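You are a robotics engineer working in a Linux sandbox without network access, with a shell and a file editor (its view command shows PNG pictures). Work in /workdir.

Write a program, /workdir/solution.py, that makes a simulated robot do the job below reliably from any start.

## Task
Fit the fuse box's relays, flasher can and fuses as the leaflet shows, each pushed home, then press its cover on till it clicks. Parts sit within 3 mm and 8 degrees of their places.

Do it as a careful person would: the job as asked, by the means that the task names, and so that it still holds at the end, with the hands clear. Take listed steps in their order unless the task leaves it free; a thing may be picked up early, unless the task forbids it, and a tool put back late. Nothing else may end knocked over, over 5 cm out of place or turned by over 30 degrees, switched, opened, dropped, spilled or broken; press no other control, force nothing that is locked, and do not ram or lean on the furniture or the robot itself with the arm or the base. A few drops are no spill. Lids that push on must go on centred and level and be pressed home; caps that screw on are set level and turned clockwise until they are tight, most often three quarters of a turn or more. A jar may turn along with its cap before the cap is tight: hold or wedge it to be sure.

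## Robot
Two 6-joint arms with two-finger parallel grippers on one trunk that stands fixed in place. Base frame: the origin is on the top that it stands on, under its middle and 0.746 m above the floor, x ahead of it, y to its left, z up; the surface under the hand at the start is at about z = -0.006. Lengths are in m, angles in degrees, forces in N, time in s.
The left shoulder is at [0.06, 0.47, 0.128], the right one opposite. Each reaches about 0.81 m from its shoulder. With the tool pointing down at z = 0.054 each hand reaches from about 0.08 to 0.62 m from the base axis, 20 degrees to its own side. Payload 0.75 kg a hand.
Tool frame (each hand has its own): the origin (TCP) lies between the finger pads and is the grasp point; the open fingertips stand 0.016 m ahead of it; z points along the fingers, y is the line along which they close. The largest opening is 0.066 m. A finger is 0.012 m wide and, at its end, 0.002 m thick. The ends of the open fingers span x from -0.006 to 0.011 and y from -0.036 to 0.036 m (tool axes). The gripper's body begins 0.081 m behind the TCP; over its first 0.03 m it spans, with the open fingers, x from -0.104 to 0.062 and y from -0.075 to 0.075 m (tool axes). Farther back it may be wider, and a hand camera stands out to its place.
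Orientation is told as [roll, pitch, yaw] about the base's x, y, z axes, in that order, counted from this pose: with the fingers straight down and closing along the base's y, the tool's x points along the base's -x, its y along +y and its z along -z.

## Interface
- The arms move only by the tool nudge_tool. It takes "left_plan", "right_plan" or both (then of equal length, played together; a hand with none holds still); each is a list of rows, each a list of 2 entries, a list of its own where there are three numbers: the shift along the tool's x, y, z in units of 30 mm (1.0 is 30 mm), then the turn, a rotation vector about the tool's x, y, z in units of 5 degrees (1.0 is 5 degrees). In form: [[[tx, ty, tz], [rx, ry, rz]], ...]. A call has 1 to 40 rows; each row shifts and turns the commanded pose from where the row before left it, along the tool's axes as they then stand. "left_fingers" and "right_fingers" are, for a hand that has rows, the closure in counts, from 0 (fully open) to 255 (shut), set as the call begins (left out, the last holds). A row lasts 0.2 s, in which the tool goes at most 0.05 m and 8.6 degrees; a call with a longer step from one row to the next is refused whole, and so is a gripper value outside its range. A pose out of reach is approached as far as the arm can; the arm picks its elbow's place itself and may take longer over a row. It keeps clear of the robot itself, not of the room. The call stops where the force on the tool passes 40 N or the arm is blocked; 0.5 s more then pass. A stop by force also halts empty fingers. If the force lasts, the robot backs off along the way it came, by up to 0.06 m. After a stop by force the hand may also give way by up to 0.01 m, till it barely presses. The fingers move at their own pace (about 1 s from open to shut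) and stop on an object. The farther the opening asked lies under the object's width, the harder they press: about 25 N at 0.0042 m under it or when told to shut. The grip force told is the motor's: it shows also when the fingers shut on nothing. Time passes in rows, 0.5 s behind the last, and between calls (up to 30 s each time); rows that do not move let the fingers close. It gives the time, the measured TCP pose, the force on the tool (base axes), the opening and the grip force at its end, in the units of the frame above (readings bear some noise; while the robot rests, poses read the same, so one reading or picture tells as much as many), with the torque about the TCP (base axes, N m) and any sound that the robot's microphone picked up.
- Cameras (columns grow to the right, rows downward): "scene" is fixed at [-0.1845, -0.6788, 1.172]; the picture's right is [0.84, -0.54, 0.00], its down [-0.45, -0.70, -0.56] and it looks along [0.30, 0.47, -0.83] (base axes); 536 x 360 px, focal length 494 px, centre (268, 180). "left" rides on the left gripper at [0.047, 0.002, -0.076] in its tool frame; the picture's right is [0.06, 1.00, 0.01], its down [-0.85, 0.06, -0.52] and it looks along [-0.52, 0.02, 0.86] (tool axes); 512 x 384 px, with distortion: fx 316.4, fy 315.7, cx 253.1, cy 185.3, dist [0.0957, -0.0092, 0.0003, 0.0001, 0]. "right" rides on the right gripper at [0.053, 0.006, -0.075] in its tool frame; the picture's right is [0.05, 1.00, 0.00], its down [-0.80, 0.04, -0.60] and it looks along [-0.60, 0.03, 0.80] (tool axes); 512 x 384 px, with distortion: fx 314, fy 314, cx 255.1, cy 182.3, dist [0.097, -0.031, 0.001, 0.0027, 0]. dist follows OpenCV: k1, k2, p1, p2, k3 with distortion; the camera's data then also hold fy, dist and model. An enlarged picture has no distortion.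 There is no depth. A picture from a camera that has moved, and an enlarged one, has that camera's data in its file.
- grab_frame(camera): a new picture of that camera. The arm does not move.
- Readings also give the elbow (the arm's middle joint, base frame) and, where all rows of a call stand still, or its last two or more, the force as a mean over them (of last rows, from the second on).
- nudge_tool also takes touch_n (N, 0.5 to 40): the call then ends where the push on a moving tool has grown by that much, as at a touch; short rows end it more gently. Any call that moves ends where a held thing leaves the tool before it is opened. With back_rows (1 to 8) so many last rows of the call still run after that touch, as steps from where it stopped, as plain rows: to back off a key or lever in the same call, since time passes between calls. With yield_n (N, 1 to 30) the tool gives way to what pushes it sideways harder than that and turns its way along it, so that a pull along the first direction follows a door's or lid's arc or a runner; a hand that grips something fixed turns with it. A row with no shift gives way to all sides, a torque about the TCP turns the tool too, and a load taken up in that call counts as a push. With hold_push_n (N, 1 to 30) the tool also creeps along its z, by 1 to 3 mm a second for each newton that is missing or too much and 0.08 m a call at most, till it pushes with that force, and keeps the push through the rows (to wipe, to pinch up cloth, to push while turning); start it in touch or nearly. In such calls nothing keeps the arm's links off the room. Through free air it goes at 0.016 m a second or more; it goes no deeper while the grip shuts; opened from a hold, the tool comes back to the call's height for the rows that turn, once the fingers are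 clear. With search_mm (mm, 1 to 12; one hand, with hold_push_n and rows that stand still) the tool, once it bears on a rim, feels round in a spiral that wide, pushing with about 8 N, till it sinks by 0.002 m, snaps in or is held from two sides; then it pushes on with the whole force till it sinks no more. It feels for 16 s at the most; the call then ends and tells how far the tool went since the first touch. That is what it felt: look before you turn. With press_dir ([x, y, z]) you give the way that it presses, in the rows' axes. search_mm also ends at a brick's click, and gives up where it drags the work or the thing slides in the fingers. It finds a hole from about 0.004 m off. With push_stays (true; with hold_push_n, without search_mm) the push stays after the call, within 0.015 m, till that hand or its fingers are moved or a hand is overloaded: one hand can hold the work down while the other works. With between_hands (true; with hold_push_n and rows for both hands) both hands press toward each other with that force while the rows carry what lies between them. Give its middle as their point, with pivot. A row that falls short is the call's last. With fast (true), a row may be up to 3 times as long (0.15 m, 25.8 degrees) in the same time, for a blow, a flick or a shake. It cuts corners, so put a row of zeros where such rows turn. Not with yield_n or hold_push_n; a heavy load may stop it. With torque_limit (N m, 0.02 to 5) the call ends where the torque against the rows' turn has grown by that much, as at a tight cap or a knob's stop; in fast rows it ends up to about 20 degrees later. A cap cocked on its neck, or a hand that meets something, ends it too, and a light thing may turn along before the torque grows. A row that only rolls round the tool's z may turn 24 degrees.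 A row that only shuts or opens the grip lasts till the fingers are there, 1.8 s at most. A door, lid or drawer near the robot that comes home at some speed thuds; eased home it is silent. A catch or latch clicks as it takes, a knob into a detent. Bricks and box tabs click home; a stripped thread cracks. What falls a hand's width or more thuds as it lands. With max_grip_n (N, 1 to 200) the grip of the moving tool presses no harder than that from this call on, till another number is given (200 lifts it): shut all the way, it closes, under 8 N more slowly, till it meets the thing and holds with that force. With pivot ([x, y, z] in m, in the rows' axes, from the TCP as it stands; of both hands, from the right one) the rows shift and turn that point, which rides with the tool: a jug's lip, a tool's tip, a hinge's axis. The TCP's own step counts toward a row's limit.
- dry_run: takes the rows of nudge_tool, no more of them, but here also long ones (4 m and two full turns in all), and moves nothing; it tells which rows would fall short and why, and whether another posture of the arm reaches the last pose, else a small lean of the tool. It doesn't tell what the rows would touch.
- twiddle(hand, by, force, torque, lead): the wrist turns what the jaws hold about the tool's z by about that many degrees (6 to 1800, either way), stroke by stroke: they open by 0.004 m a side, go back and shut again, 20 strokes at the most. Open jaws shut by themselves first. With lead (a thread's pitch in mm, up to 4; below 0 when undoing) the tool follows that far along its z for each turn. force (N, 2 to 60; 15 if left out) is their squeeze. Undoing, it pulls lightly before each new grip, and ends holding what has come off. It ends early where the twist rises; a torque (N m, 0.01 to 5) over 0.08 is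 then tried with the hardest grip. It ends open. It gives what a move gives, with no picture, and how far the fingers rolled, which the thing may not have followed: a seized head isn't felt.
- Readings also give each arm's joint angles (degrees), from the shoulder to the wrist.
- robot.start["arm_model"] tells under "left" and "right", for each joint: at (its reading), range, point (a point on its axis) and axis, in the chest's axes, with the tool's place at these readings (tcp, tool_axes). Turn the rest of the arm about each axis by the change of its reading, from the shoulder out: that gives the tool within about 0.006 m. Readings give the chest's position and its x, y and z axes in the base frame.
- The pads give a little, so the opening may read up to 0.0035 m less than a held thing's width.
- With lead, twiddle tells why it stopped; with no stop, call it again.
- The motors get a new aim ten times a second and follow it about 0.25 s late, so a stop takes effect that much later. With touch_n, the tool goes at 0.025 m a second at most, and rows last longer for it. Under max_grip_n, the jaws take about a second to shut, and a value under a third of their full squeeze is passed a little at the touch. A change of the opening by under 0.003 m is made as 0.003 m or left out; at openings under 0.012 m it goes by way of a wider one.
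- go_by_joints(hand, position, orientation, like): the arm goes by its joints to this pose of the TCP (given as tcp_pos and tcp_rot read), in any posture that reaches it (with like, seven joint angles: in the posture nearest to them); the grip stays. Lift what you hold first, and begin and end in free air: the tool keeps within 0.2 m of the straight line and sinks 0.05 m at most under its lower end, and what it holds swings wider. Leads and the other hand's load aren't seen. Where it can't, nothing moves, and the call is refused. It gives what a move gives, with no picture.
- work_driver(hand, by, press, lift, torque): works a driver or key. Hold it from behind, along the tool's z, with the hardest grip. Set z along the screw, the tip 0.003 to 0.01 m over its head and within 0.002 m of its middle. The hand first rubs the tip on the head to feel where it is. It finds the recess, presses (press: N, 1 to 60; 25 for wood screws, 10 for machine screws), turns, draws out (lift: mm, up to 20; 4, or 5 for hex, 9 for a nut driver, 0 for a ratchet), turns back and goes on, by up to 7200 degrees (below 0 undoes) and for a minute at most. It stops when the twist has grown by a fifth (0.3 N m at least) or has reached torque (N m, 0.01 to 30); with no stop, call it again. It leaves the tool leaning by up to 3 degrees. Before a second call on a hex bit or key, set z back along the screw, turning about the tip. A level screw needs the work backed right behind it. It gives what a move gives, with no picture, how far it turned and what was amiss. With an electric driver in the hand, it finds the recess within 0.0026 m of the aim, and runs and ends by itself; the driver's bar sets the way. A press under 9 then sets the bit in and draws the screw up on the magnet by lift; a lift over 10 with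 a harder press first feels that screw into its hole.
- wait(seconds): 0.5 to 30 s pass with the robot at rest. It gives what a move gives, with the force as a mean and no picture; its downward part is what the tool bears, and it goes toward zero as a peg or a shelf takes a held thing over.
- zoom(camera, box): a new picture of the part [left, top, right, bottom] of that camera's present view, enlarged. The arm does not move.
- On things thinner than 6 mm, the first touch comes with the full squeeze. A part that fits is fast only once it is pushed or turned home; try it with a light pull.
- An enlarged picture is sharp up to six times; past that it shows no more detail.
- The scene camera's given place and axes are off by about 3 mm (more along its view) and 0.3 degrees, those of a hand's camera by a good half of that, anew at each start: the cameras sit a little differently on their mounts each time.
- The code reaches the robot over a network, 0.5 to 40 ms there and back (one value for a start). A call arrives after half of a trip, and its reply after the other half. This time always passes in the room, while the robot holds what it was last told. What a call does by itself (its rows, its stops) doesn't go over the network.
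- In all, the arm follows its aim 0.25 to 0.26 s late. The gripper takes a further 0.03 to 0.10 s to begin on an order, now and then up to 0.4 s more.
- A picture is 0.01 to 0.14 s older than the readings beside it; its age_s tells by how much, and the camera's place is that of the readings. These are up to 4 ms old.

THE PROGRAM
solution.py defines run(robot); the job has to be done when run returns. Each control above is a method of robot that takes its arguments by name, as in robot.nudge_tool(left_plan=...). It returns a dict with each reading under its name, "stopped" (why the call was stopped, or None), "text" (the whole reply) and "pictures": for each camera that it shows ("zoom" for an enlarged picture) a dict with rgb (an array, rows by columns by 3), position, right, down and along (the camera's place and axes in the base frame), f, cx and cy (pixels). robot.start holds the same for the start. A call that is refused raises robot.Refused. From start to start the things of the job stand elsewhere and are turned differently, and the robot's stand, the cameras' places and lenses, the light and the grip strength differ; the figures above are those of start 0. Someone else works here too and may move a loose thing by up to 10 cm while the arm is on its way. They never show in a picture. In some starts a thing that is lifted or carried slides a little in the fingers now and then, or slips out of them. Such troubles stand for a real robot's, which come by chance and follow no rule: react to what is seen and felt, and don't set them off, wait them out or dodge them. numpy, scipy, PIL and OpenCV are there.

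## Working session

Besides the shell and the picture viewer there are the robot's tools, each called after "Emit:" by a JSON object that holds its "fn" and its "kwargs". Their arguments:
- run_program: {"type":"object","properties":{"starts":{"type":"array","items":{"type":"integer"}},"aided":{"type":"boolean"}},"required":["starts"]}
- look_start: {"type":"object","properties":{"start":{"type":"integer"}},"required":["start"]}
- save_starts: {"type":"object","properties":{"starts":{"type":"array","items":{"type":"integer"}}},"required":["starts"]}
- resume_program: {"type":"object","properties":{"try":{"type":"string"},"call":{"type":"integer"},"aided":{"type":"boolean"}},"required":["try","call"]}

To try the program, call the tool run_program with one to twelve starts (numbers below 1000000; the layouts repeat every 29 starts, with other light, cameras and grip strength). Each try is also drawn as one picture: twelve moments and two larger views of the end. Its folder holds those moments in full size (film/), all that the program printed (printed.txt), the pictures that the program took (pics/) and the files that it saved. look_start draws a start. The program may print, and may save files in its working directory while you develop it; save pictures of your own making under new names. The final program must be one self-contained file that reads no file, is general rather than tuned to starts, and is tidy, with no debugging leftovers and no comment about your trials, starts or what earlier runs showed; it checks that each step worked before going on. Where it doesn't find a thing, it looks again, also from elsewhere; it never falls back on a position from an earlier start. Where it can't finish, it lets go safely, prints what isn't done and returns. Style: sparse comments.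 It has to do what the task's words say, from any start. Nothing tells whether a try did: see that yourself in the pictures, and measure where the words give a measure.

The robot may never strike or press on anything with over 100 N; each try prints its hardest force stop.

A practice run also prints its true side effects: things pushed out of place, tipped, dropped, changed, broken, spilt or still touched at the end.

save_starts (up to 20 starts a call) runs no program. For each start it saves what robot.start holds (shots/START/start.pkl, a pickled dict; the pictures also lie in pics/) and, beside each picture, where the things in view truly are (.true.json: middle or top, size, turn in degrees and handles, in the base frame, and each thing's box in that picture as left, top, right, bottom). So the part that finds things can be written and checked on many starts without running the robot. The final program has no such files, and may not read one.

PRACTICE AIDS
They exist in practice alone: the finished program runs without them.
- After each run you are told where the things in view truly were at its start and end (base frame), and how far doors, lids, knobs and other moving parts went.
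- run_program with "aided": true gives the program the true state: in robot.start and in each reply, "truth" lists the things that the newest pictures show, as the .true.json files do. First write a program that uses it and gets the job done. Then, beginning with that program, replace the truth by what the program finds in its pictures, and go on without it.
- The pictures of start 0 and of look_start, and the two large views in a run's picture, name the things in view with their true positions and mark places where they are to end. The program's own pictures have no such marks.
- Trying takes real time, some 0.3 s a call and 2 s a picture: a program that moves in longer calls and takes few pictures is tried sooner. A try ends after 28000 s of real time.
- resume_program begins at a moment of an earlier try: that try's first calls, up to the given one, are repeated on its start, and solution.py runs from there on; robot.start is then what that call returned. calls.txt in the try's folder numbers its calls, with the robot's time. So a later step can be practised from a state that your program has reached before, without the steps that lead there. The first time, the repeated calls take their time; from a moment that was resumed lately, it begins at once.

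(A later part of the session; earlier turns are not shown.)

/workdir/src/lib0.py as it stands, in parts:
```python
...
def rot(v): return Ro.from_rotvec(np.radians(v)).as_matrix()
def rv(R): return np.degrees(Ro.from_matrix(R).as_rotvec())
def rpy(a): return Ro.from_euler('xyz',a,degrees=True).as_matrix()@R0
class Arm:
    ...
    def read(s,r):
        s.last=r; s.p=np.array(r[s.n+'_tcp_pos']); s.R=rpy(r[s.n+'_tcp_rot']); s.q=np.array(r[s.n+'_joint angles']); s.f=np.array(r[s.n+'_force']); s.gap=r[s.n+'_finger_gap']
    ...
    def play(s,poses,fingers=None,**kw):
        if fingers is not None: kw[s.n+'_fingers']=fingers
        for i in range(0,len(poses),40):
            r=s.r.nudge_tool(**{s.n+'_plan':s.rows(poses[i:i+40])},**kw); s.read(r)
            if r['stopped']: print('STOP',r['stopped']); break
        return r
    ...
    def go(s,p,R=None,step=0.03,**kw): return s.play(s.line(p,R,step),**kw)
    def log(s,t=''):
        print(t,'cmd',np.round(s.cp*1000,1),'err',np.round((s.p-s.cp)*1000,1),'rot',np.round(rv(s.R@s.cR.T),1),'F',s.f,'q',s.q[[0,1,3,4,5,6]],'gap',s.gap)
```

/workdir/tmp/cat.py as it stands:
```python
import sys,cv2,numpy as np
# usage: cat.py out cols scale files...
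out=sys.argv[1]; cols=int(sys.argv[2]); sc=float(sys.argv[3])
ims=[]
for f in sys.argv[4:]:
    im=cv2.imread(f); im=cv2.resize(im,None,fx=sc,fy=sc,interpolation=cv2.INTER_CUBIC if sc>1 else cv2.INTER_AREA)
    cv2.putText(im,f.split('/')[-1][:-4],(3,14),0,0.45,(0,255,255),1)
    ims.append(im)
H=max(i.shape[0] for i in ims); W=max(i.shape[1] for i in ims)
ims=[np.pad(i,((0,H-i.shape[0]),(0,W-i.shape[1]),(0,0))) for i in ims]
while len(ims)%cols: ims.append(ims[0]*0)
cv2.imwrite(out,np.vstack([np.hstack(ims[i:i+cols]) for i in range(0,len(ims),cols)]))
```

```bash
cd /workdir; head -72 runs/005_start9/printed.txt | cut -d'q' -f1 | sed 's/  */ /g'
```

```text
start cmd [ 328. -129.4 213. ] err [0. 0. 0.] rot [0. 0. 0.] F [ 0.3 0.3 -1. ] 
zero cmd [ 328. -129.4 213. ] err [-0.1 -0.2 0. ] rot [-0.1 0.1 0. ] F [-2.5 -2.8 -2.3] 
zero cmd [ 328. -129.4 213. ] err [-0.1 -0.2 0. ] rot [-0.1 0.1 0. ] F [-2.3 -2.1 -2.4] 
zero cmd [ 328. -129.4 213. ] err [-0.1 -0.2 0. ] rot [-0.1 0.1 0. ] F [-2.7 -2.4 -2.2] 
go cmd [250. -50. 120.] err [ 0.8 -0.6 6. ] rot [ 0.3 -0.4 0.1] F [0.4 1.7 1.9] 
zero cmd [250. -50. 120.] err [ 1.1 -0.2 4.9] rot [ 0.3 -0.4 0.1] F [0.2 0. 0.7] 
zero cmd [250. -50. 120.] err [ 1.1 -0.2 4.9] rot [ 0.3 -0.4 0.1] F [-0.3 0. 1.1] 
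wait cmd [250. -50. 120.] err [ 1.1 -0.2 4.9] rot [ 0.3 -0.4 0.1] F [-0.5 -0.7 1.8] 
ax0 cmd [251. -50. 120.] err [ 0.1 -0.2 4.1] rot [ 0.2 -0.4 0.1] F [ 0. -0.2 1.3] 
ax0 cmd [252. -50. 120.] err [-0.8 -0.3 3. ] rot [ 0.1 -0.3 0.1] F [-1. -3.2 0.2] 
ax0 cmd [253. -50. 120.] err [-1.4 -0.5 3. ] rot [ 0.1 -0.3 0. ] F [-1.4 -1.9 0.9] 
ax0 cmd [254. -50. 120.] err [-1.9 -0.7 1.8] rot [-0.1 -0.2 -0.1] F [-2.4 -4.3 -0.6] 
ax0 cmd [255. -50. 120.] err [-2.2 -1. 1.8] rot [-0.1 -0.2 -0.1] F [-2. -3.8 0.2] 
ax0 cmd [256. -50. 120.] err [-2.3 -0.6 1. ] rot [-0.1 -0.2 -0. ] F [-1.9 -5. -0.7] 
ax0 cmd [257. -50. 120.] err [-2.7 -0.9 1. ] rot [-0.1 -0.2 -0. ] F [-2.8 -4.9 -1.6] 
ax0 cmd [258. -50. 120.] err [-2.5 -0.1 1.5] rot [ 0.1 -0.3 0. ] F [-2.7 -5.3 -0.9] 
ax0 cmd [257. -50. 120.] err [-1.5 -0.1 1.5] rot [ 0.1 -0.3 0. ] F [-1.6 -3.1 0.1] 
ax0 cmd [256. -50. 120.] err [-0.5 0. 1.5] rot [ 0.1 -0.3 0. ] F [-0.6 -1.1 -0.3] 
ax0 cmd [255. -50. 120.] err [0.5 0. 1.5] rot [ 0.1 -0.3 0. ] F [-1. -0.4 0.1] 
ax0 cmd [254. -50. 120.] err [1.5 0. 1.5] rot [ 0.1 -0.3 0. ] F [-0.3 -0.8 0.8] 
ax0 cmd [253. -50. 120.] err [1.7 0.1 1.6] rot [ 0.1 -0.3 -0.1] F [0.9 2.7 0.9] 
ax0 cmd [252. -50. 120.] err [1.2 0. 0.2] rot [-0.1 -0.2 -0. ] F [2.5 2.8 1.5] 
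ax0 cmd [251. -50. 120.] err [1.2 0.3 0.2] rot [-0.1 -0.2 -0.1] F [1.7 2.8 1.2] 
ax0 cmd [250. -50. 120.] err [1.5 0.8 0.1] rot [-0.1 -0.2 -0.1] F [1.3 1.9 0.6] 
ax0 cmd [249. -50. 120.] err [ 1.2 0.4 -0.8] rot [-0.3 -0.1 -0.1] F [1.8 3.9 0.8] 
ax0 cmd [248. -50. 120.] err [ 2. 0.4 -1. ] rot [-0.4 -0.1 -0.1] F [1.8 3.4 1.1] 
ax0 cmd [247. -50. 120.] err [ 1.5 0.6 -1.7] rot [-0.4 -0.1 -0.1] F [1.5 4.4 1.5] 
ax0 cmd [246. -50. 120.] err [ 1.7 0.7 -1.5] rot [-0.4 -0.1 -0.1] F [1.9 4. 1. ] 
ax0 cmd [247. -50. 120.] err [ 0.7 0.6 -1.6] rot [-0.4 -0.1 -0.1] F [1.9 3.8 1.6] 
ax0 cmd [248. -50. 120.] err [-0.4 0.4 -1.8] rot [-0.5 -0.1 -0.1] F [ 0.5 1.2 -0.2] 
ax0 cmd [249. -50. 120.] err [-1.4 0.4 -1.8] rot [-0.5 -0.1 -0.1] F [0.3 3.4 0.6] 
ax0 cmd [250. -50. 120.] err [-1.6 0.2 -1.7] rot [-0.5 -0.1 -0.1] F [-0.4 1.3 -0.1] 
ax1 cmd [250. -49. 120.] err [-1.6 -0.8 -1.7] rot [-0.5 -0.1 -0.1] F [-0.6 -2.4 -1.3] 
ax1 cmd [250. -48. 120.] err [-1.6 -1.8 -1.7] rot [-0.5 -0.1 -0.1] F [-0.8 -2.7 -0.3] 
ax1 cmd [250. -47. 120.] err [-0.9 -1. 0.5] rot [-0. -0.3 -0.1] F [-1.5 -4.7 -0.8] 
ax1 cmd [250. -46. 120.] err [-0.3 -1.1 2.1] rot [ 0.1 -0.3 -0.1] F [-2.3 -4.4 -1.7] 
ax1 cmd [250. -45. 120.] err [ 0.2 -1.2 2.5] rot [ 0.1 -0.3 -0.1] F [-1.9 -4.4 -1.5] 
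ax1 cmd [250. -44. 120.] err [ 0.3 -1.5 1.7] rot [ 0.1 -0.3 -0.1] F [-2.4 -5.5 -0.8] 
ax1 cmd [250. -43. 120.] err [ 0.8 -1.7 0.9] rot [-0. -0.3 -0.1] F [-1.5 -5.4 -1.2] 
ax1 cmd [250. -42. 120.] err [ 1.3 -1.3 1.2] rot [ 0.1 -0.3 -0.1] F [-1.9 -5.5 -1.1] 
ax1 cmd [250. -43. 120.] err [ 1.3 -0.2 1.2] rot [ 0.1 -0.3 -0.1] F [-0.6 -1.2 -0.1] 
ax1 cmd [250. -44. 120.] err [1.3 0.8 1.2] rot [ 0.1 -0.3 -0.1] F [0.8 0.7 0.3] 
ax1 cmd [250. -45. 120.] err [1.2 1.6 0.9] rot [-0. -0.3 -0.1] F [1.1 2.6 1. ] 
ax1 cmd [250. -46. 120.] err [ 0.5 1.8 -0.3] rot [-0.2 -0.2 -0.1] F [ 0.6 3.4 -0.1] 
ax1 cmd [250. -47. 120.] err [-0.1 1.1 -2.2] rot [-0.5 -0.1 -0.1] F [1.9 4.1 0.2] 
ax1 cmd [250. -48. 120.] err [-0.7 0.9 -3.6] rot [-0.8 0.1 -0.1] F [1.1 6.1 0.3] 
ax1 cmd [250. -49. 120.] err [-0.7 0.7 -5.9] rot [-1. 0.1 -0.1] F [2.5 6.1 0.6] 
ax1 cmd [250. -50. 120.] err [-0.7 1.7 -6. ] rot [-1. 0.1 -0.1] F [ 2.5 4.5 -0.5] 
ax1 cmd [250. -51. 120.] err [-0.9 1.5 -6.2] rot [-1. 0.2 -0.1] F [2. 6.8 1. ] 
ax1 cmd [250. -52. 120.] err [-0.8 1.3 -6.4] rot [-1. 0.2 -0.1] F [ 3. 6.4 -0.3] 
ax1 cmd [250. -53. 120.] err [-1.2 1.1 -6.1] rot [-1. 0.2 -0.1] F [2.7 6.9 0.6] 
ax1 cmd [250. -54. 120.] err [-0.9 1.5 -6.1] rot [-1. 0.2 -0.1] F [4.1 5.9 0.6] 
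ax1 cmd [250. -53. 120.] err [-0.8 0.5 -6.1] rot [-1. 0.1 -0.1] F [2.9 4.9 0. ] 
ax1 cmd [250. -52. 120.] err [-0.8 -0.5 -6.1] rot [-1. 0.1 -0.1] F [ 1.8 4.1 -0.2] 
ax1 cmd [250. -51. 120.] err [-0.8 -1.5 -6.1] rot [-1. 0.1 -0.1] F [ 0.3 0.7 -1.3] 
ax1 cmd [250. -50. 120.] err [-0.1 -1.2 -5. ] rot [-0.7 0. -0.1] F [-0.6 -1.5 -2.3] 
ax2 cmd [250. -50. 121.] err [ 0. -0.9 -4.7] rot [-0.6 0. -0.1] F [-0.6 -3.2 -2.1] 
ax2 cmd [250. -50. 122.] err [ 0. -0.8 -5.6] rot [-0.6 0. -0.1] F [-0.9 -1.1 -2. ] 
ax2 cmd [250. -50. 123.] err [-0.1 -1. -6.3] rot [-0.7 0. -0.1] F [-0.8 -1.2 -2.6] 
ax2 cmd [250. -50. 124.] err [-0.1 -1.2 -6.9] rot [-0.8 0.1 -0.1] F [ 0.4 -1. -2.3] 
ax2 cmd [250. -50. 125.] err [ 0.3 -0.7 -5.7] rot [-0.7 0. -0.1] F [-0.7 -1.3 -3.3] 
ax2 cmd [250. -50. 126.] err [ 0.1 -0.9 -6.3] rot [-0.8 0.1 -0.1] F [ 0.7 -1.3 -2.7] 
ax2 cmd [250. -50. 127.] err [ 0.1 -1. -7.3] rot [-0.9 0.1 -0.1] F [ 0.1 -0.5 -2.5] 
ax2 cmd [250. -50. 128.] err [-0.3 -1.1 -8.1] rot [-1. 0.1 -0.1] F [ 0. -0.1 -2.2] 
ax2 cmd [250. -50. 127.] err [-0.3 -1.1 -7.1] rot [-1. 0.1 -0.1] F [ 0.5 0.9 -1.3] 
ax2 cmd [250. -50. 126.] err [-0.3 -1.1 -6.1] rot [-1. 0.1 -0.1] F [ 0.9 -0.3 -1.4] 
ax2 cmd [250. -50. 125.] err [-0.3 -1.1 -5.1] rot [-1. 0.1 -0.1] F [1. 0.6 0.2] 
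ax2 cmd [250. -50. 124.] err [ 0. -0.7 -4.1] rot [-0.8 0.1 -0.1] F [ 0.9 1.6 -0.1] 
ax2 cmd [250. -50. 123.] err [ 0.4 0. -3. ] rot [-0.6 0. -0.1] F [1.6 4.2 1.5] 
ax2 cmd [250. -50. 122.] err [ 0.6 0.4 -2.4] rot [-0.5 -0.1 -0.1] F [2.5 3.8 0.7] 
ax2 cmd [250. -50. 121.] err [ 0.4 -0.5 -3.4] rot [-0.6 0. -0.1] F [2.6 4.1 1.1] 
ax2 cmd [250. -50. 120.] err [ 0.6 -0.2 -2.4] rot [-0.5 -0.1 -0.1] F [1.4 4.5 1.7] 
```

```bash
cd /workdir; cat >> src/lib0.py <<'E'
def Rx(a): return rot([a,0,0])
def Ry(a): return rot([0,a,0])
def Rz(a): return rot([0,0,a])
SH={'left':np.array([0.06,0.47,0.128]),'right':np.array([0.06,-0.47,0.128])}
UP=np.array([0.05955,0,0.3]); FORE=0.3; HAND=0.1997
TOOL=np.array([[0,0,1],[0,1,0],[-1,0,0.]])
def fk(n,q):
    R=Rz(q[0])@Ry(q[1]); e=SH[n]+R@UP
    R=R@Ry(q[2]); w=e+R[:,0]*FORE
    R=R@Rx(q[3])@Ry(q[4])@Rx(q[5])
    return w+R[:,0]*HAND,R@TOOL
def ik(n,p,R,like=None):
    w=p-R[:,2]*HAND-SH[n]; q0=np.degrees(np.arctan2(w[1],w[0])); r=np.hypot(w[0],w[1]); d=np.hypot(r,w[2]); U=np.linalg.norm(UP)
    if d>U+FORE-1e-5: return None
    a=np.degrees(np.arccos((U*U+d*d-FORE**2)/(2*U*d))); b=np.degrees(np.arccos((U*U+FORE**2-d*d)/(2*U*FORE))); o=np.degrees(np.arctan2(UP[0],UP[2]))
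    q1=np.degrees(np.arctan2(r,w[2]))-a-o; q2=180-b+o
    M=(Rz(q0)@Ry(q1+q2)).T@R@TOOL.T
    q4=np.degrees(np.arccos(np.clip(M[0,0],-1,1))); q3=np.degrees(np.arctan2(M[1,0],-M[2,0])); q5=np.degrees(np.arctan2(M[0,1],M[0,2]))
    s=np.array([q0,q1,q2,q3,q4,q5]); t=np.array([q0,q1,q2,q3%360-180,-q4,q5%360-180])
    if like is not None and np.abs(t-like).sum()<np.abs(s-like).sum(): return t
    return s
def qread(n,r):
    q=np.array(r[n+'_joint angles'])[[0,1,3,4,5,6]]
    return q*np.array([-1,1,1,-1,1,-1]) if n=='left' else q
E
cat > src/e2.py <<'E'
import time
def run(robot):
    L=Arm(robot,'left'); A=Arm(robot,'right'); log=[]; pics=[]
    L.go([0.2,0.35,0.25])
    A.go([0.25,-0.05,0.12],rpy([0,0,0]))
    q=ik('right',A.cp,A.cR)
    t=time.time()
    for j,st in ((0,0.03),(1,0.04),(2,0.08),(3,0.15),(4,0.08),(5,0.1)):
        for sg in [1]*25+[-1]*30:
            q[j]+=sg*st
            r=A.play([fk('right',q)]); log.append((j,q.copy(),A.p,A.R,qread('right',r),A.f,r['right_wrist_torque']))
    print('per call',(time.time()-t)/len(log))
    t=time.time()
    for i in range(3): pics.append(robot.grab_frame(camera='right')['pictures']['right'])
    print('per pic',(time.time()-t)/3); t=time.time()
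    for b in ([0,0,512,384],[128,96,384,288],[200,100,300,175],[200,100,400,140]): pics.append(robot.zoom(camera='right',box=b)['pictures']['zoom'])
    print('per zoom',(time.time()-t)/4)
    p=robot.start['pictures']['scene']
    def proj(X):
        d=np.array(X)-p['position']; z=d@p['along']
        return p['cx']+p['f']*d@p['right']/z, p['cy']+p['f']*d@p['down']/z
    for yaw in (0,90):
        z=np.array([0.5555,0.8315,0]); y=p['along'] if yaw==0 else np.cross(z,p['along']); R=np.c_[np.cross(y,z),y,z]; R=Ro.from_matrix(R).as_matrix()
        A.go([0.3,0.1,0.25],R,fingers=100); u,v=proj(A.p-0.07*A.R[:,2])
        pics.append(dict(robot.zoom(camera='scene',box=[int(u-90),int(v-60),int(u+90),int(v+60)])['pictures']['zoom'],p=A.p,R=A.R,gap=A.gap)); u,v=proj(A.p-0.02*A.R[:,2])
        pics.append(dict(robot.zoom(camera='scene',box=[int(u-42),int(v-28),int(u+42),int(v+28)])['pictures']['zoom'],p=A.p,R=A.R,gap=A.gap))
    pickle.dump((log,pics),open('e2.pkl','wb'))
E
cat src/lib0.py src/e2.py > solution.py; python3 - <<'E'
exec(open('/workdir/src/lib0.py').read())
for s in (0,1,5):
  d=pickle.load(open(f'/workdir/shots/{s}/start.pkl','rb'))
  for n in ('left','right'):
    m=d['arm_model'][n]; q=qread(n,{n+'_joint angles':m['at']}); p,R=fk(n,q)
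    print(np.round(p-[0,0,0.128]-m['tcp'],4),np.round(rv(R@np.array(m['tool_axes'])),2),np.round(ik(n,p,R)-q,3), np.round(p-d[n+'_tcp_pos'],4))
E
```

```text
[-0.2664  0.367  -0.1342] [72.82 52.92 -0.  ] [ 0.0e+00 -0.0e+00  9.0e+01  5.6e-02 -9.0e+01 -6.6e-02] [-0.2667  0.3669 -0.1343]
[-0.2906 -0.3412 -0.1386] [-6.849e+01  5.843e+01  1.000e-02] [ -0.     -0.     90.      0.099 -90.     -0.121] [-0.2906 -0.3412 -0.1386]
[-0.3579  0.285  -0.1313] [ 5.604e+01  7.046e+01 -1.000e-02] [ 0.0e+00 -0.0e+00  9.0e+01  6.1e-02 -9.0e+01 -7.2e-02] [-0.3579  0.2851 -0.1315]
[-0.1903 -0.3559 -0.1664] [-7.936e+01  4.249e+01  1.000e-02] [ 0.0e+00  0.0e+00  9.0e+01  4.6e-02 -9.0e+01 -6.9e-02] [-0.1903 -0.3559 -0.1665]
[-0.266   0.3051 -0.1672] [67.83 59.21 -0.  ] [ 0.00e+00 -0.00e+00  9.00e+01 -7.10e-02 -9.00e+01  1.06e-01] [-0.266   0.3053 -0.1671]
[-0.1866 -0.3739 -0.1579] [-80.53  40.25   0.  ] [  0.     -0.     90.      0.313 -90.     -0.437] [-0.1866 -0.374  -0.1579]
```

Emit:
{"fn": "run_program", "kwargs": {"starts": [9]}}

```text
start 9: the program crashed; ended at 3 s after 3 calls; force stops 0; side effects: none; picture: runs/006_start9/film.png
truly, at the start (base frame, m): fuse box middle [0.25, -0.016, 0.01], turned -82.0 degrees; red fuse middle [0.055, 0.093, -0.001], turned 22.0 degrees; yellow fuse middle [0.386, 0.181, -0.001], turned 119.0 degrees; yellow fuse middle [0.451, -0.003, -0.001], turned -148.0 degrees; green fuse middle [0.16, -0.044, -0.001], turned -46.0 degrees; blue fuse middle [0.161, -0.147, -0.001], turned 119.0 degrees; orange fuse middle [0.144, 0.087, -0.001], turned -36.0 degrees; green fuse middle [0.442, 0.089, -0.001], turned -1.0 degrees; yellow fuse middle [0.385, 0.233, -0.001], turned 63.0 degrees; orange fuse middle [0.384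, 0.295, -0.001], turned 73.0 degrees; black relay middle [0.379, -0.27, 0.009], turned -47.0 degrees; white relay middle [0.284, -0.336, 0.009], turned 166.0 degrees; black relay middle [0.478, -0.091, 0.009], turned -123.0 degrees; flasher can middle [0.204, -0.294, 0.009], turned -34.0 degrees; black relay middle [0.138, -0.241, 0.009], turned -46.0 degrees; fuse box cover middle [0.363, 0.014, 0.025], turned -81.0 degrees
truly, at the end (base frame, m): fuse box middle [0.25, -0.016, 0.01], turned -82.0 degrees; red fuse middle [0.055, 0.093, -0.001], turned 22.0 degrees; yellow fuse middle [0.386, 0.181, -0.001], turned 119.0 degrees; yellow fuse middle [0.451, -0.003, -0.001], turned -148.0 degrees; green fuse middle [0.16, -0.044, -0.001], turned -46.0 degrees; blue fuse middle [0.161, -0.147, -0.001], turned 119.0 degrees; orange fuse middle [0.144, 0.087, -0.001], turned -36.0 degrees; green fuse middle [0.442, 0.089, -0.001], turned -1.0 degrees; yellow fuse middle [0.385, 0.233, -0.001], turned 63.0 degrees; orange fuse middle [0.384, 0.295, -0.001], turned 73.0 degrees; black relay middle [0.379, -0.27, 0.009], turned -47.0 degrees; white relay middle [0.284, -0.336, 0.009], turned 166.0 degrees; black relay middle [0.478, -0.091, 0.009], turned -123.0 degrees; flasher can middle [0.204, -0.294, 0.009], turned -34.0 degrees; black relay middle [0.138, -0.241, 0.009], turned -46.0 degrees; fuse box cover middle [0.363, 0.014, 0.025], turned -81.0 degrees
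Traceback (most recent call last):
  File "solution.py", line 64, in run
    r=A.play([fk('right',q)]); log.append((j,q.copy(),A.p,A.R,qread('right',r),A.f,r['right_wrist_torque']))
  File "solution.py", line 20, in play
    r=s.r.nudge_tool(**{s.n+'_plan':s.rows(poses[i:i+40])},**kw); s.read(r)
Refused: row 1 steps farther than a row can; nothing moved
```

```bash
cd /workdir; sed -i 's/R=R@Ry(q\[2\]);/R=R@Ry(q[2]-90);/; s/Ry(q1+q2))/Ry(q1+q2-90))/' src/lib0.py; cat src/lib0.py src/e2.py > solution.py; python3 - <<'E'
exec(open('/workdir/src/lib0.py').read())
np.set_printoptions(suppress=True)
for s in (0,1,5):
  d=pickle.load(open(f'/workdir/shots/{s}/start.pkl','rb'))
  for n in ('left','right'):
    m=d['arm_model'][n]; q=qread(n,{n+'_joint angles':m['at']}); p,R=fk(n,q)
    print(np.round(p-[0,0,0.128]-m['tcp'],4),np.round(rv(R@np.array(m['tool_axes'])),2),np.round(ik(n,p,R)-q,3), np.round(p-d[n+'_tcp_pos'],4))
E
```

```text
[-0.  0.  0.] [-0.01  0.04 -0.04] [-0.  0.  0. -0. -0.  0.] [-0.0003 -0.0001 -0.0001]
[-0.0001 -0.      0.0001] [0.   0.05 0.05] [ 0.  0. -0. -0.  0. -0.] [-0.0001 -0.      0.0001]
[-0.0001 -0.      0.    ] [-0.01  0.05 -0.05] [-0.  0. -0. -0.  0. -0.] [-0.0001  0.0001 -0.0002]
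[-0.0001  0.      0.    ] [0.   0.04 0.05] [ 0. -0.  0.  0.  0. -0.] [-0.0001  0.     -0.0001]
[-0.0001  0.     -0.    ] [ 0.01  0.05 -0.04] [ 0.  0. -0. -0.  0.  0.] [-0.0001  0.0002  0.0001]
[-0.0001 -0.     -0.    ] [-0.01  0.05  0.05] [ 0.  0. -0. -0.  0.  0.] [-0.0001 -0.0001 -0.    ]
```

Emit:
{"fn": "run_program", "kwargs": {"starts": [9]}}

```text
start 9: the program ran to its end; ended at 248 s after 345 calls; force stops 0; side effects: none; picture: runs/007_start9/film.png
truly, at the start (base frame, m): fuse box middle [0.25, -0.016, 0.01], turned -82.0 degrees; red fuse middle [0.055, 0.093, -0.001], turned 22.0 degrees; yellow fuse middle [0.386, 0.181, -0.001], turned 119.0 degrees; yellow fuse middle [0.451, -0.003, -0.001], turned -148.0 degrees; green fuse middle [0.16, -0.044, -0.001], turned -46.0 degrees; blue fuse middle [0.161, -0.147, -0.001], turned 119.0 degrees; orange fuse middle [0.144, 0.087, -0.001], turned -36.0 degrees; green fuse middle [0.442, 0.089, -0.001], turned -1.0 degrees; yellow fuse middle [0.385, 0.233, -0.001], turned 63.0 degrees; orange fuse middle [0.384, 0.295, -0.001], turned 73.0 degrees; black relay middle [0.379, -0.27, 0.009], turned -47.0 degrees; white relay middle [0.284, -0.336, 0.009], turned 166.0 degrees; black relay middle [0.478, -0.091, 0.009], turned -123.0 degrees; flasher can middle [0.204, -0.294, 0.009], turned -34.0 degrees; black relay middle [0.138, -0.241, 0.009], turned -46.0 degrees; fuse box cover middle [0.363, 0.014, 0.025], turned -81.0 degrees
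truly, at the end (base frame, m): fuse box middle [0.25, -0.016, 0.01], turned -82.0 degrees; red fuse middle [0.055, 0.093, -0.001], turned 22.0 degrees; yellow fuse middle [0.386, 0.181, -0.001], turned 119.0 degrees; yellow fuse middle [0.451, -0.003, -0.001], turned -148.0 degrees; green fuse middle [0.16, -0.044, -0.001], turned -46.0 degrees; blue fuse middle [0.161, -0.147, -0.001], turned 119.0 degrees; orange fuse middle [0.144, 0.087, -0.001], turned -36.0 degrees; green fuse middle [0.442, 0.089, -0.001], turned -1.0 degrees; yellow fuse middle [0.385, 0.233, -0.001], turned 63.0 degrees; orange fuse middle [0.384, 0.295, -0.001], turned 73.0 degrees; white relay middle [0.284, -0.336, 0.009], turned 166.0 degrees; black relay middle [0.478, -0.091, 0.009], turned -123.0 degrees; flasher can middle [0.204, -0.294, 0.009], turned -34.0 degrees; black relay middle [0.138, -0.241, 0.009], turned -46.0 degrees; fuse box cover middle [0.363, 0.014, 0.025], turned -81.0 degrees; routing fork middle [0.211, 0.458, 0.031], turned -96.0 degrees
per call 0.4075536460587473
per pic 0.48735253016153973
per zoom 0.39388835430145264
```

```bash
cd /workdir; python3 -c "import matplotlib; print(matplotlib.__version__)"; pip list 2>/dev/null | head -30; which gcc g++; ls runs/007_start9 runs/007_start9/pics | tr '\n' ' '; python3 - <<'E'
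exec(open('/workdir/src/lib0.py').read())
np.set_printoptions(suppress=True,linewidth=250)
log,pics=pickle.load(open('/workdir/runs/007_start9/e2.pkl','rb'))
for j in range(6):
    L=[l for l in log if l[0]==j]
    qa=np.array([ik('right',l[2],l[3]) for l in L]); qc=np.array([l[1] for l in L])
    print(j,'act',' '.join('%d'%v for v in np.round((qa[:,j]-qc[0,j])*100)))
    print(j,'c-a',' '.join('%d'%v for v in np.round((qc[:,j]-qa[:,j])*100)))
for p in pics[2:7]: print({k:(v if k!='rgb' else v.shape) for k,v in p.items() if k in('f','fy','cx','cy','rgb','along')})
E
python3 tmp/cat.py tmp/m.png 3 1 runs/007_start9/pics/*_zoom.png runs/007_start9/pics/335_right.png
```

```text
runs/007_start9: calls.txt e2.pkl film film.png pics printed.txt solution.py  runs/007_start9/pics: 000_left.json 000_left.png 000_right.json 000_right.png 000_scene.json 000_scene.png 366_right.json 366_right.png 367_right.json 367_right.png 368_right.json 368_right.png 369_zoom.json 369_zoom.png 370_zoom.json 370_zoom.png 371_zoom.json 371_zoom.png 372_zoom.json 372_zoom.png 375_zoom.json 375_zoom.png 376_zoom.json 376_zoom.png 378_zoom.json 378_zoom.png 379_zoom.json 379_zoom.png 0 act 6 6 2 2 2 2 13 13 13 13 19 19 19 33 33 39 39 39 39 48 48 54 56 62 62 62 62 62 62 62 62 62 62 62 62 51 51 51 51 51 45 45 45 44 36 35 38 30 30 30 30 23 23 23 23
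0 c-a -6 -3 4 7 10 13 5 8 11 14 11 14 17 6 9 6 9 12 15 9 12 9 10 7 10 7 4 1 -2 -5 -8 -11 -14 -17 -20 -12 -15 -18 -21 -24 -21 -24 -27 -29 -24 -26 -32 -27 -30 -33 -36 -32 -35 -38 -41
1 act -29 -29 -19 -19 -19 -20 -20 -8 -5 -5 -5 5 5 5 6 6 6 6 8 8 8 58 58 58 58 58 89 90 79 80 80 80 80 82 78 78 80 78 78 78 78 78 79 79 79 79 79 79 79 79 79 79 79 77 73
1 c-a 29 33 27 31 35 40 44 36 37 41 45 39 43 47 50 54 58 62 64 68 72 26 30 34 38 34 -1 -6 1 -4 -8 -12 -16 -22 -22 -26 -32 -34 -38 -42 -46 -50 -55 -59 -63 -67 -71 -75 -79 -83 -87 -91 -95 -97 -97
2 act -23 18 8 46 50 62 62 62 59 59 92 97 91 91 91 91 113 139 141 141 131 131 156 160 170 170 170 171 174 174 164 149 151 128 129 129 129 89 88 89 89 92 89 89 83 44 44 3 3 0 -43 -31 -40 -40 -40
2 c-a 23 -10 8 -22 -18 -22 -14 -6 5 13 -12 -9 5 13 21 29 15 -3 3 11 29 37 20 24 22 14 6 -3 -14 -22 -20 -13 -23 -8 -17 -25 -33 -1 -8 -17 -25 -36 -41 -49 -51 -20 -28 5 -3 -8 27 7 8 0 -8
3 act -36 -36 -36 19 23 23 23 73 73 73 77 127 127 127 183 192 192 192 192 256 261 261 256 302 302 307 307 284 284 284 261 261 238 228 206 206 183 160 137 137 114 114 91 82 82 59 45 22 4 -10 -33 -33 -56 -79 -79
3 c-a 36 51 66 26 37 52 67 32 47 62 73 38 53 68 27 33 48 63 78 29 39 54 74 43 58 38 23 31 16 1 9 -6 2 -3 4 -11 -3 5 13 -2 6 -9 -1 -7 -22 -14 -15 -7 -4 -5 3 -12 -4 4 -11
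4 act -30 -23 16 16 16 16 16 60 60 60 60 60 60 56 82 93 93 93 84 118 118 118 151 152 151 151 152 152 152 152 151 161 154 154 108 109 109 109 109 109 107 107 52 52 51 51 52 50 52 40 40 42 42 -40 -38
4 c-a 30 31 0 8 16 24 32 -4 4 12 20 28 36 48 30 27 35 43 60 34 42 50 25 32 41 33 24 16 8 0 -7 -25 -26 -34 4 -5 -13 -21 -29 -37 -43 -51 -4 -12 -19 -27 -36 -42 -52 -48 -56 -66 -74 0 -10
5 act -19 25 23 23 33 33 33 49 49 49 49 49 97 126 126 126 126 126 126 186 185 185 202 202 202 202 202 202 202 216 216 217 184 191 191 169 169 175 125 115 115 101 101 101 101 101 78 78 28 28 11 11 11 8 8
5 c-a 19 -15 -3 7 7 17 27 21 31 41 51 61 23 4 14 24 34 44 54 4 15 25 18 28 38 28 18 8 -2 -26 -36 -47 -24 -41 -51 -39 -49 -65 -25 -25 -35 -31 -41 -51 -61 -71 -58 -68 -28 -38 -31 -41 -51 -58 -68
{'along': array([ 0.64  , -0.016 , -0.7682]), 'f': 318.9, 'cx': 249.4, 'cy': 195.7, 'fy': 317.9, 'rgb': (384, 512, 3)}
{'along': array([ 0.64  , -0.016 , -0.7682]), 'f': 327.9, 'cx': 250.9, 'cy': 195.7, 'rgb': (384, 512, 3)}
{'along': array([ 0.64  , -0.016 , -0.7682]), 'f': 641.0, 'cx': 243.1, 'cy': 199.4, 'rgb': (384, 512, 3)}
{'along': array([ 0.64  , -0.016 , -0.7682]), 'f': 1637.4, 'cx': 252.9, 'cy': 489.8, 'rgb': (384, 512, 3)}
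{'along': array([ 0.64  , -0.016 , -0.7682]), 'f': 830.2, 'cx': 128.0, 'cy': 387.1, 'rgb': (384, 512, 3)}Traceback (most recent call last):
  File "<string>", line 1, in <module>
    import matplotlib; print(matplotlib.__version__)
    ^^^^^^^^^^^^^^^^^
ModuleNotFoundError: No module named 'matplotlib'
which: no gcc in (/usr/local/sbin:/usr/local/bin:/usr/sbin:/usr/bin:/sbin:/bin)
which: no g++ in (/usr/local/sbin:/usr/local/bin:/usr/sbin:/usr/bin:/sbin:/bin)
[ WARN:0@0.053] global loadsave.cpp:275 findDecoder imread_('runs/007_start9/pics/335_right.png'): can't open/read file: check file path/integrity
Traceback (most recent call last):
  File "/workdir/tmp/cat.py", line 6, in <module>
    im=cv2.imread(f); im=cv2.resize(im,None,fx=sc,fy=sc,interpolation=cv2.INTER_CUBIC if sc>1 else cv2.INTER_AREA)
                         ~~~~~~~~~~^^^^^^^^^^^^^^^^^^^^^^^^^^^^^^^^^^^^^^^^^^^^^^^^^^^^^^^^^^^^^^^^^^^^^^^^^^^^^^^
cv2.error: OpenCV(4.12.0) /io/opencv/modules/imgproc/src/resize.cpp:4208: error: (-215:Assertion failed) !ssize.empty() in function 'resize'
```

View /workdir/tmp/m.png

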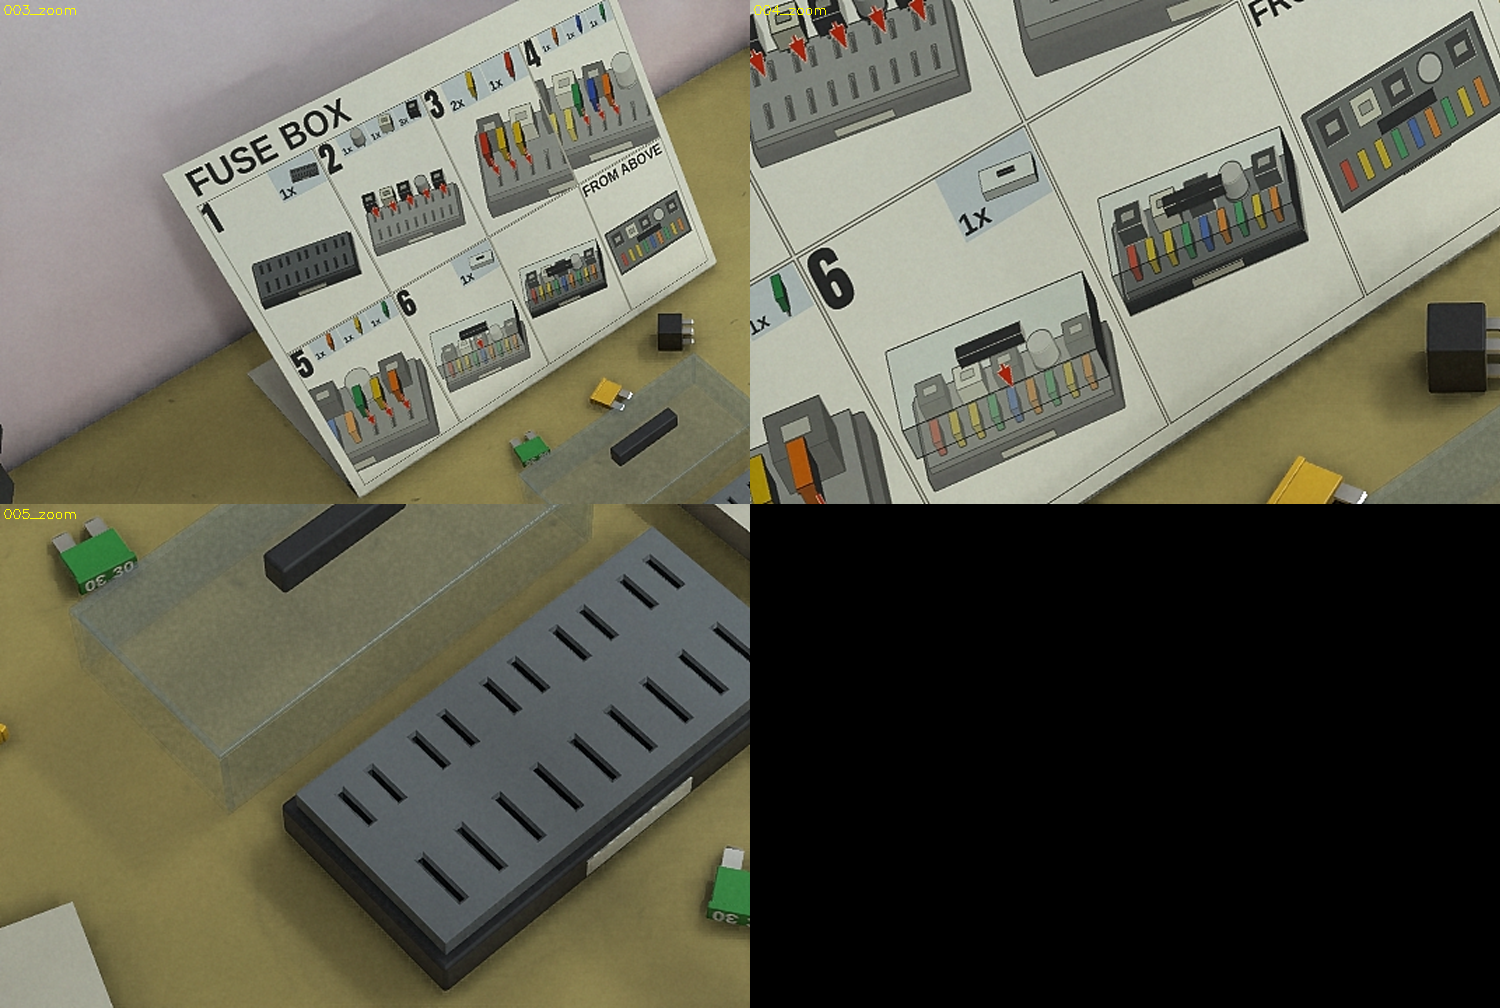

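```bash
cd /workdir; P=runs/007_start9/pics; python3 tmp/cat.py tmp/m.png 3 1 $P/369_zoom.png $P/370_zoom.png $P/37[5689]_zoom.png
```

```text
(no output)
```

View /workdir/tmp/m.png

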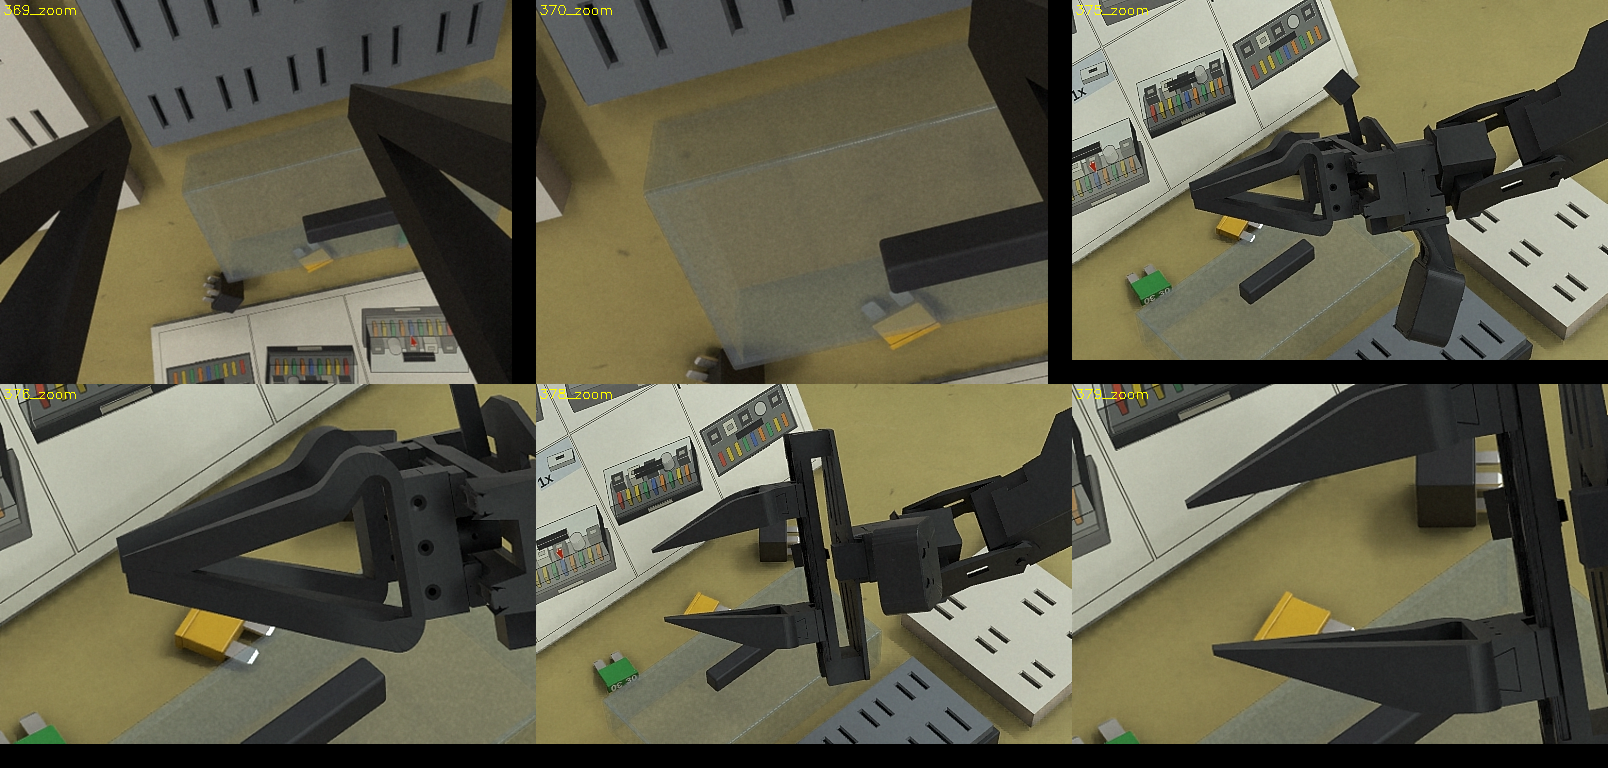

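```bash
cd /workdir; cat >> src/lib0.py <<'E'
def jac(n,q):
    p,R=fk(n,q); J=np.zeros((6,6))
    for j in range(6):
        d=np.array(q,float); d[j]+=0.01; p2,R2=fk(n,d)
        J[:3,j]=(p2-p)/np.radians(0.01); J[3:,j]=rv(R2@R.T)/0.01
    return J
E
python3 - <<'E'
exec(open('/workdir/src/lib0.py').read())
np.set_printoptions(suppress=True,linewidth=250,precision=3)
log,pics=pickle.load(open('/workdir/runs/007_start9/e2.pkl','rb'))
qa=np.array([ik('right',l[2],l[3]) for l in log]); qc=np.array([l[1] for l in log])
tau=np.array([jac('right',q).T@np.r_[l[5],l[6]] for q,l in zip(qa,log)])
for j in range(6):
    e=(qc-qa)[:,j]
    for sl in (slice(j*55,j*55+55),slice(0,330)):
        k,b=np.polyfit(e[sl],-tau[sl,j],1); print(j,'Nm/deg %.3f off %.3f res %.3f'%(k,b,np.std(-tau[sl,j]-k*e[sl]-b)),'range',e[sl].min().round(2),e[sl].max().round(2))
print((-tau[:55,0]).round(1))
print((-tau[55:110,1]).round(1))
print(np.array([l[4] for l in log])[165:220,3])
print(np.array([l[4] for l in log])[220:275,4])
E
```

```text
0 Nm/deg 0.020 off -0.007 res 0.216 range -0.41 0.17
0 Nm/deg 0.089 off -0.015 res 0.223 range -0.41 0.17
1 Nm/deg 0.401 off -0.015 res 0.389 range -0.97 0.72
1 Nm/deg 0.570 off 0.053 res 0.377 range -0.97 0.72
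2 Nm/deg 2.138 off 0.432 res 0.908 range -0.51 0.37
2 Nm/deg -0.588 off 0.305 res 0.827 range -0.51 0.41
3 Nm/deg 0.253 off -0.085 res 0.095 range -0.22 0.78
3 Nm/deg 0.063 off -0.034 res 0.102 range -0.22 0.78
4 Nm/deg 0.978 off 0.596 res 0.304 range -0.74 0.6
4 Nm/deg 1.420 off 0.370 res 0.460 range -0.74 0.6
5 Nm/deg 0.045 off 0.006 res 0.023 range -0.71 0.61
5 Nm/deg 0.036 off 0.003 res 0.022 range -0.71 0.61
[-0.4  0.1  0.6  0.2 -0.1 -0.3 -0.4 -0.2  0.1  0.2 -0.1 -0.2 -0.2 -0.1 -0.2  0.2 -0.4  0.3  0.  -0.  -0.1  0.2 -0.2 -0.   0.2  0.2  0.3  0.2  0.2  0.  -0.1 -0.3 -0.1  0.1  0.2 -0.2  0.  -0.1  0.4  0.1 -0.  -0.4  0.2  0.1 -0.1 -0.1  0.1 -0.2 -0.2
  0.1 -0.2  0.1 -0.  -0.2  0.3]
[ 0.8  0.6 -0.3 -0.7  0.3  0.1  0.9  0.1  0.6  0.5  0.4  0.3  0.1 -0.1  0.5 -0.   0.9  0.5  0.6  0.6  0.7 -0.6 -0.4 -0.5 -0.1 -0.5 -0.3 -0.4 -0.  -0.7 -0.2 -0.2 -0.3 -0.9 -0.4 -0.2  0.3 -0.3 -0.2 -0.3 -0.4 -0.5 -0.1 -0.3 -0.1 -0.1  0.1  0.2 -0.1
 -0.  -0.5 -0.6 -0.4 -0.2  0.2]
[-0.1 -0.1 -0.1  0.4  0.4  0.4  0.4  1.   1.   1.   1.   1.5  1.5  1.5  2.   2.1  2.1  2.1  2.1  2.7  2.7  2.7  2.7  3.2  3.2  3.2  3.2  3.   3.   3.   2.8  2.8  2.6  2.4  2.3  2.2  2.   1.8  1.6  1.6  1.3  1.3  1.1  1.   1.   0.8  0.6  0.4  0.3
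  0.  -0.1 -0.2 -0.4 -0.6 -0.6]
[77.5 77.6 77.9 77.9 77.9 77.9 77.9 78.3 78.3 78.3 78.3 78.3 78.3 78.3 78.7 78.7 78.7 78.7 78.7 79.  79.  79.  79.3 79.3 79.3 79.3 79.3 79.3 79.3 79.3 79.3 79.3 79.3 79.3 78.9 78.8 78.8 78.8 78.8 78.8 78.8 78.8 78.2 78.2 78.2 78.2 78.2 78.2 78.2
 78.2 78.2 78.2 78.2 77.5 77.4]
```

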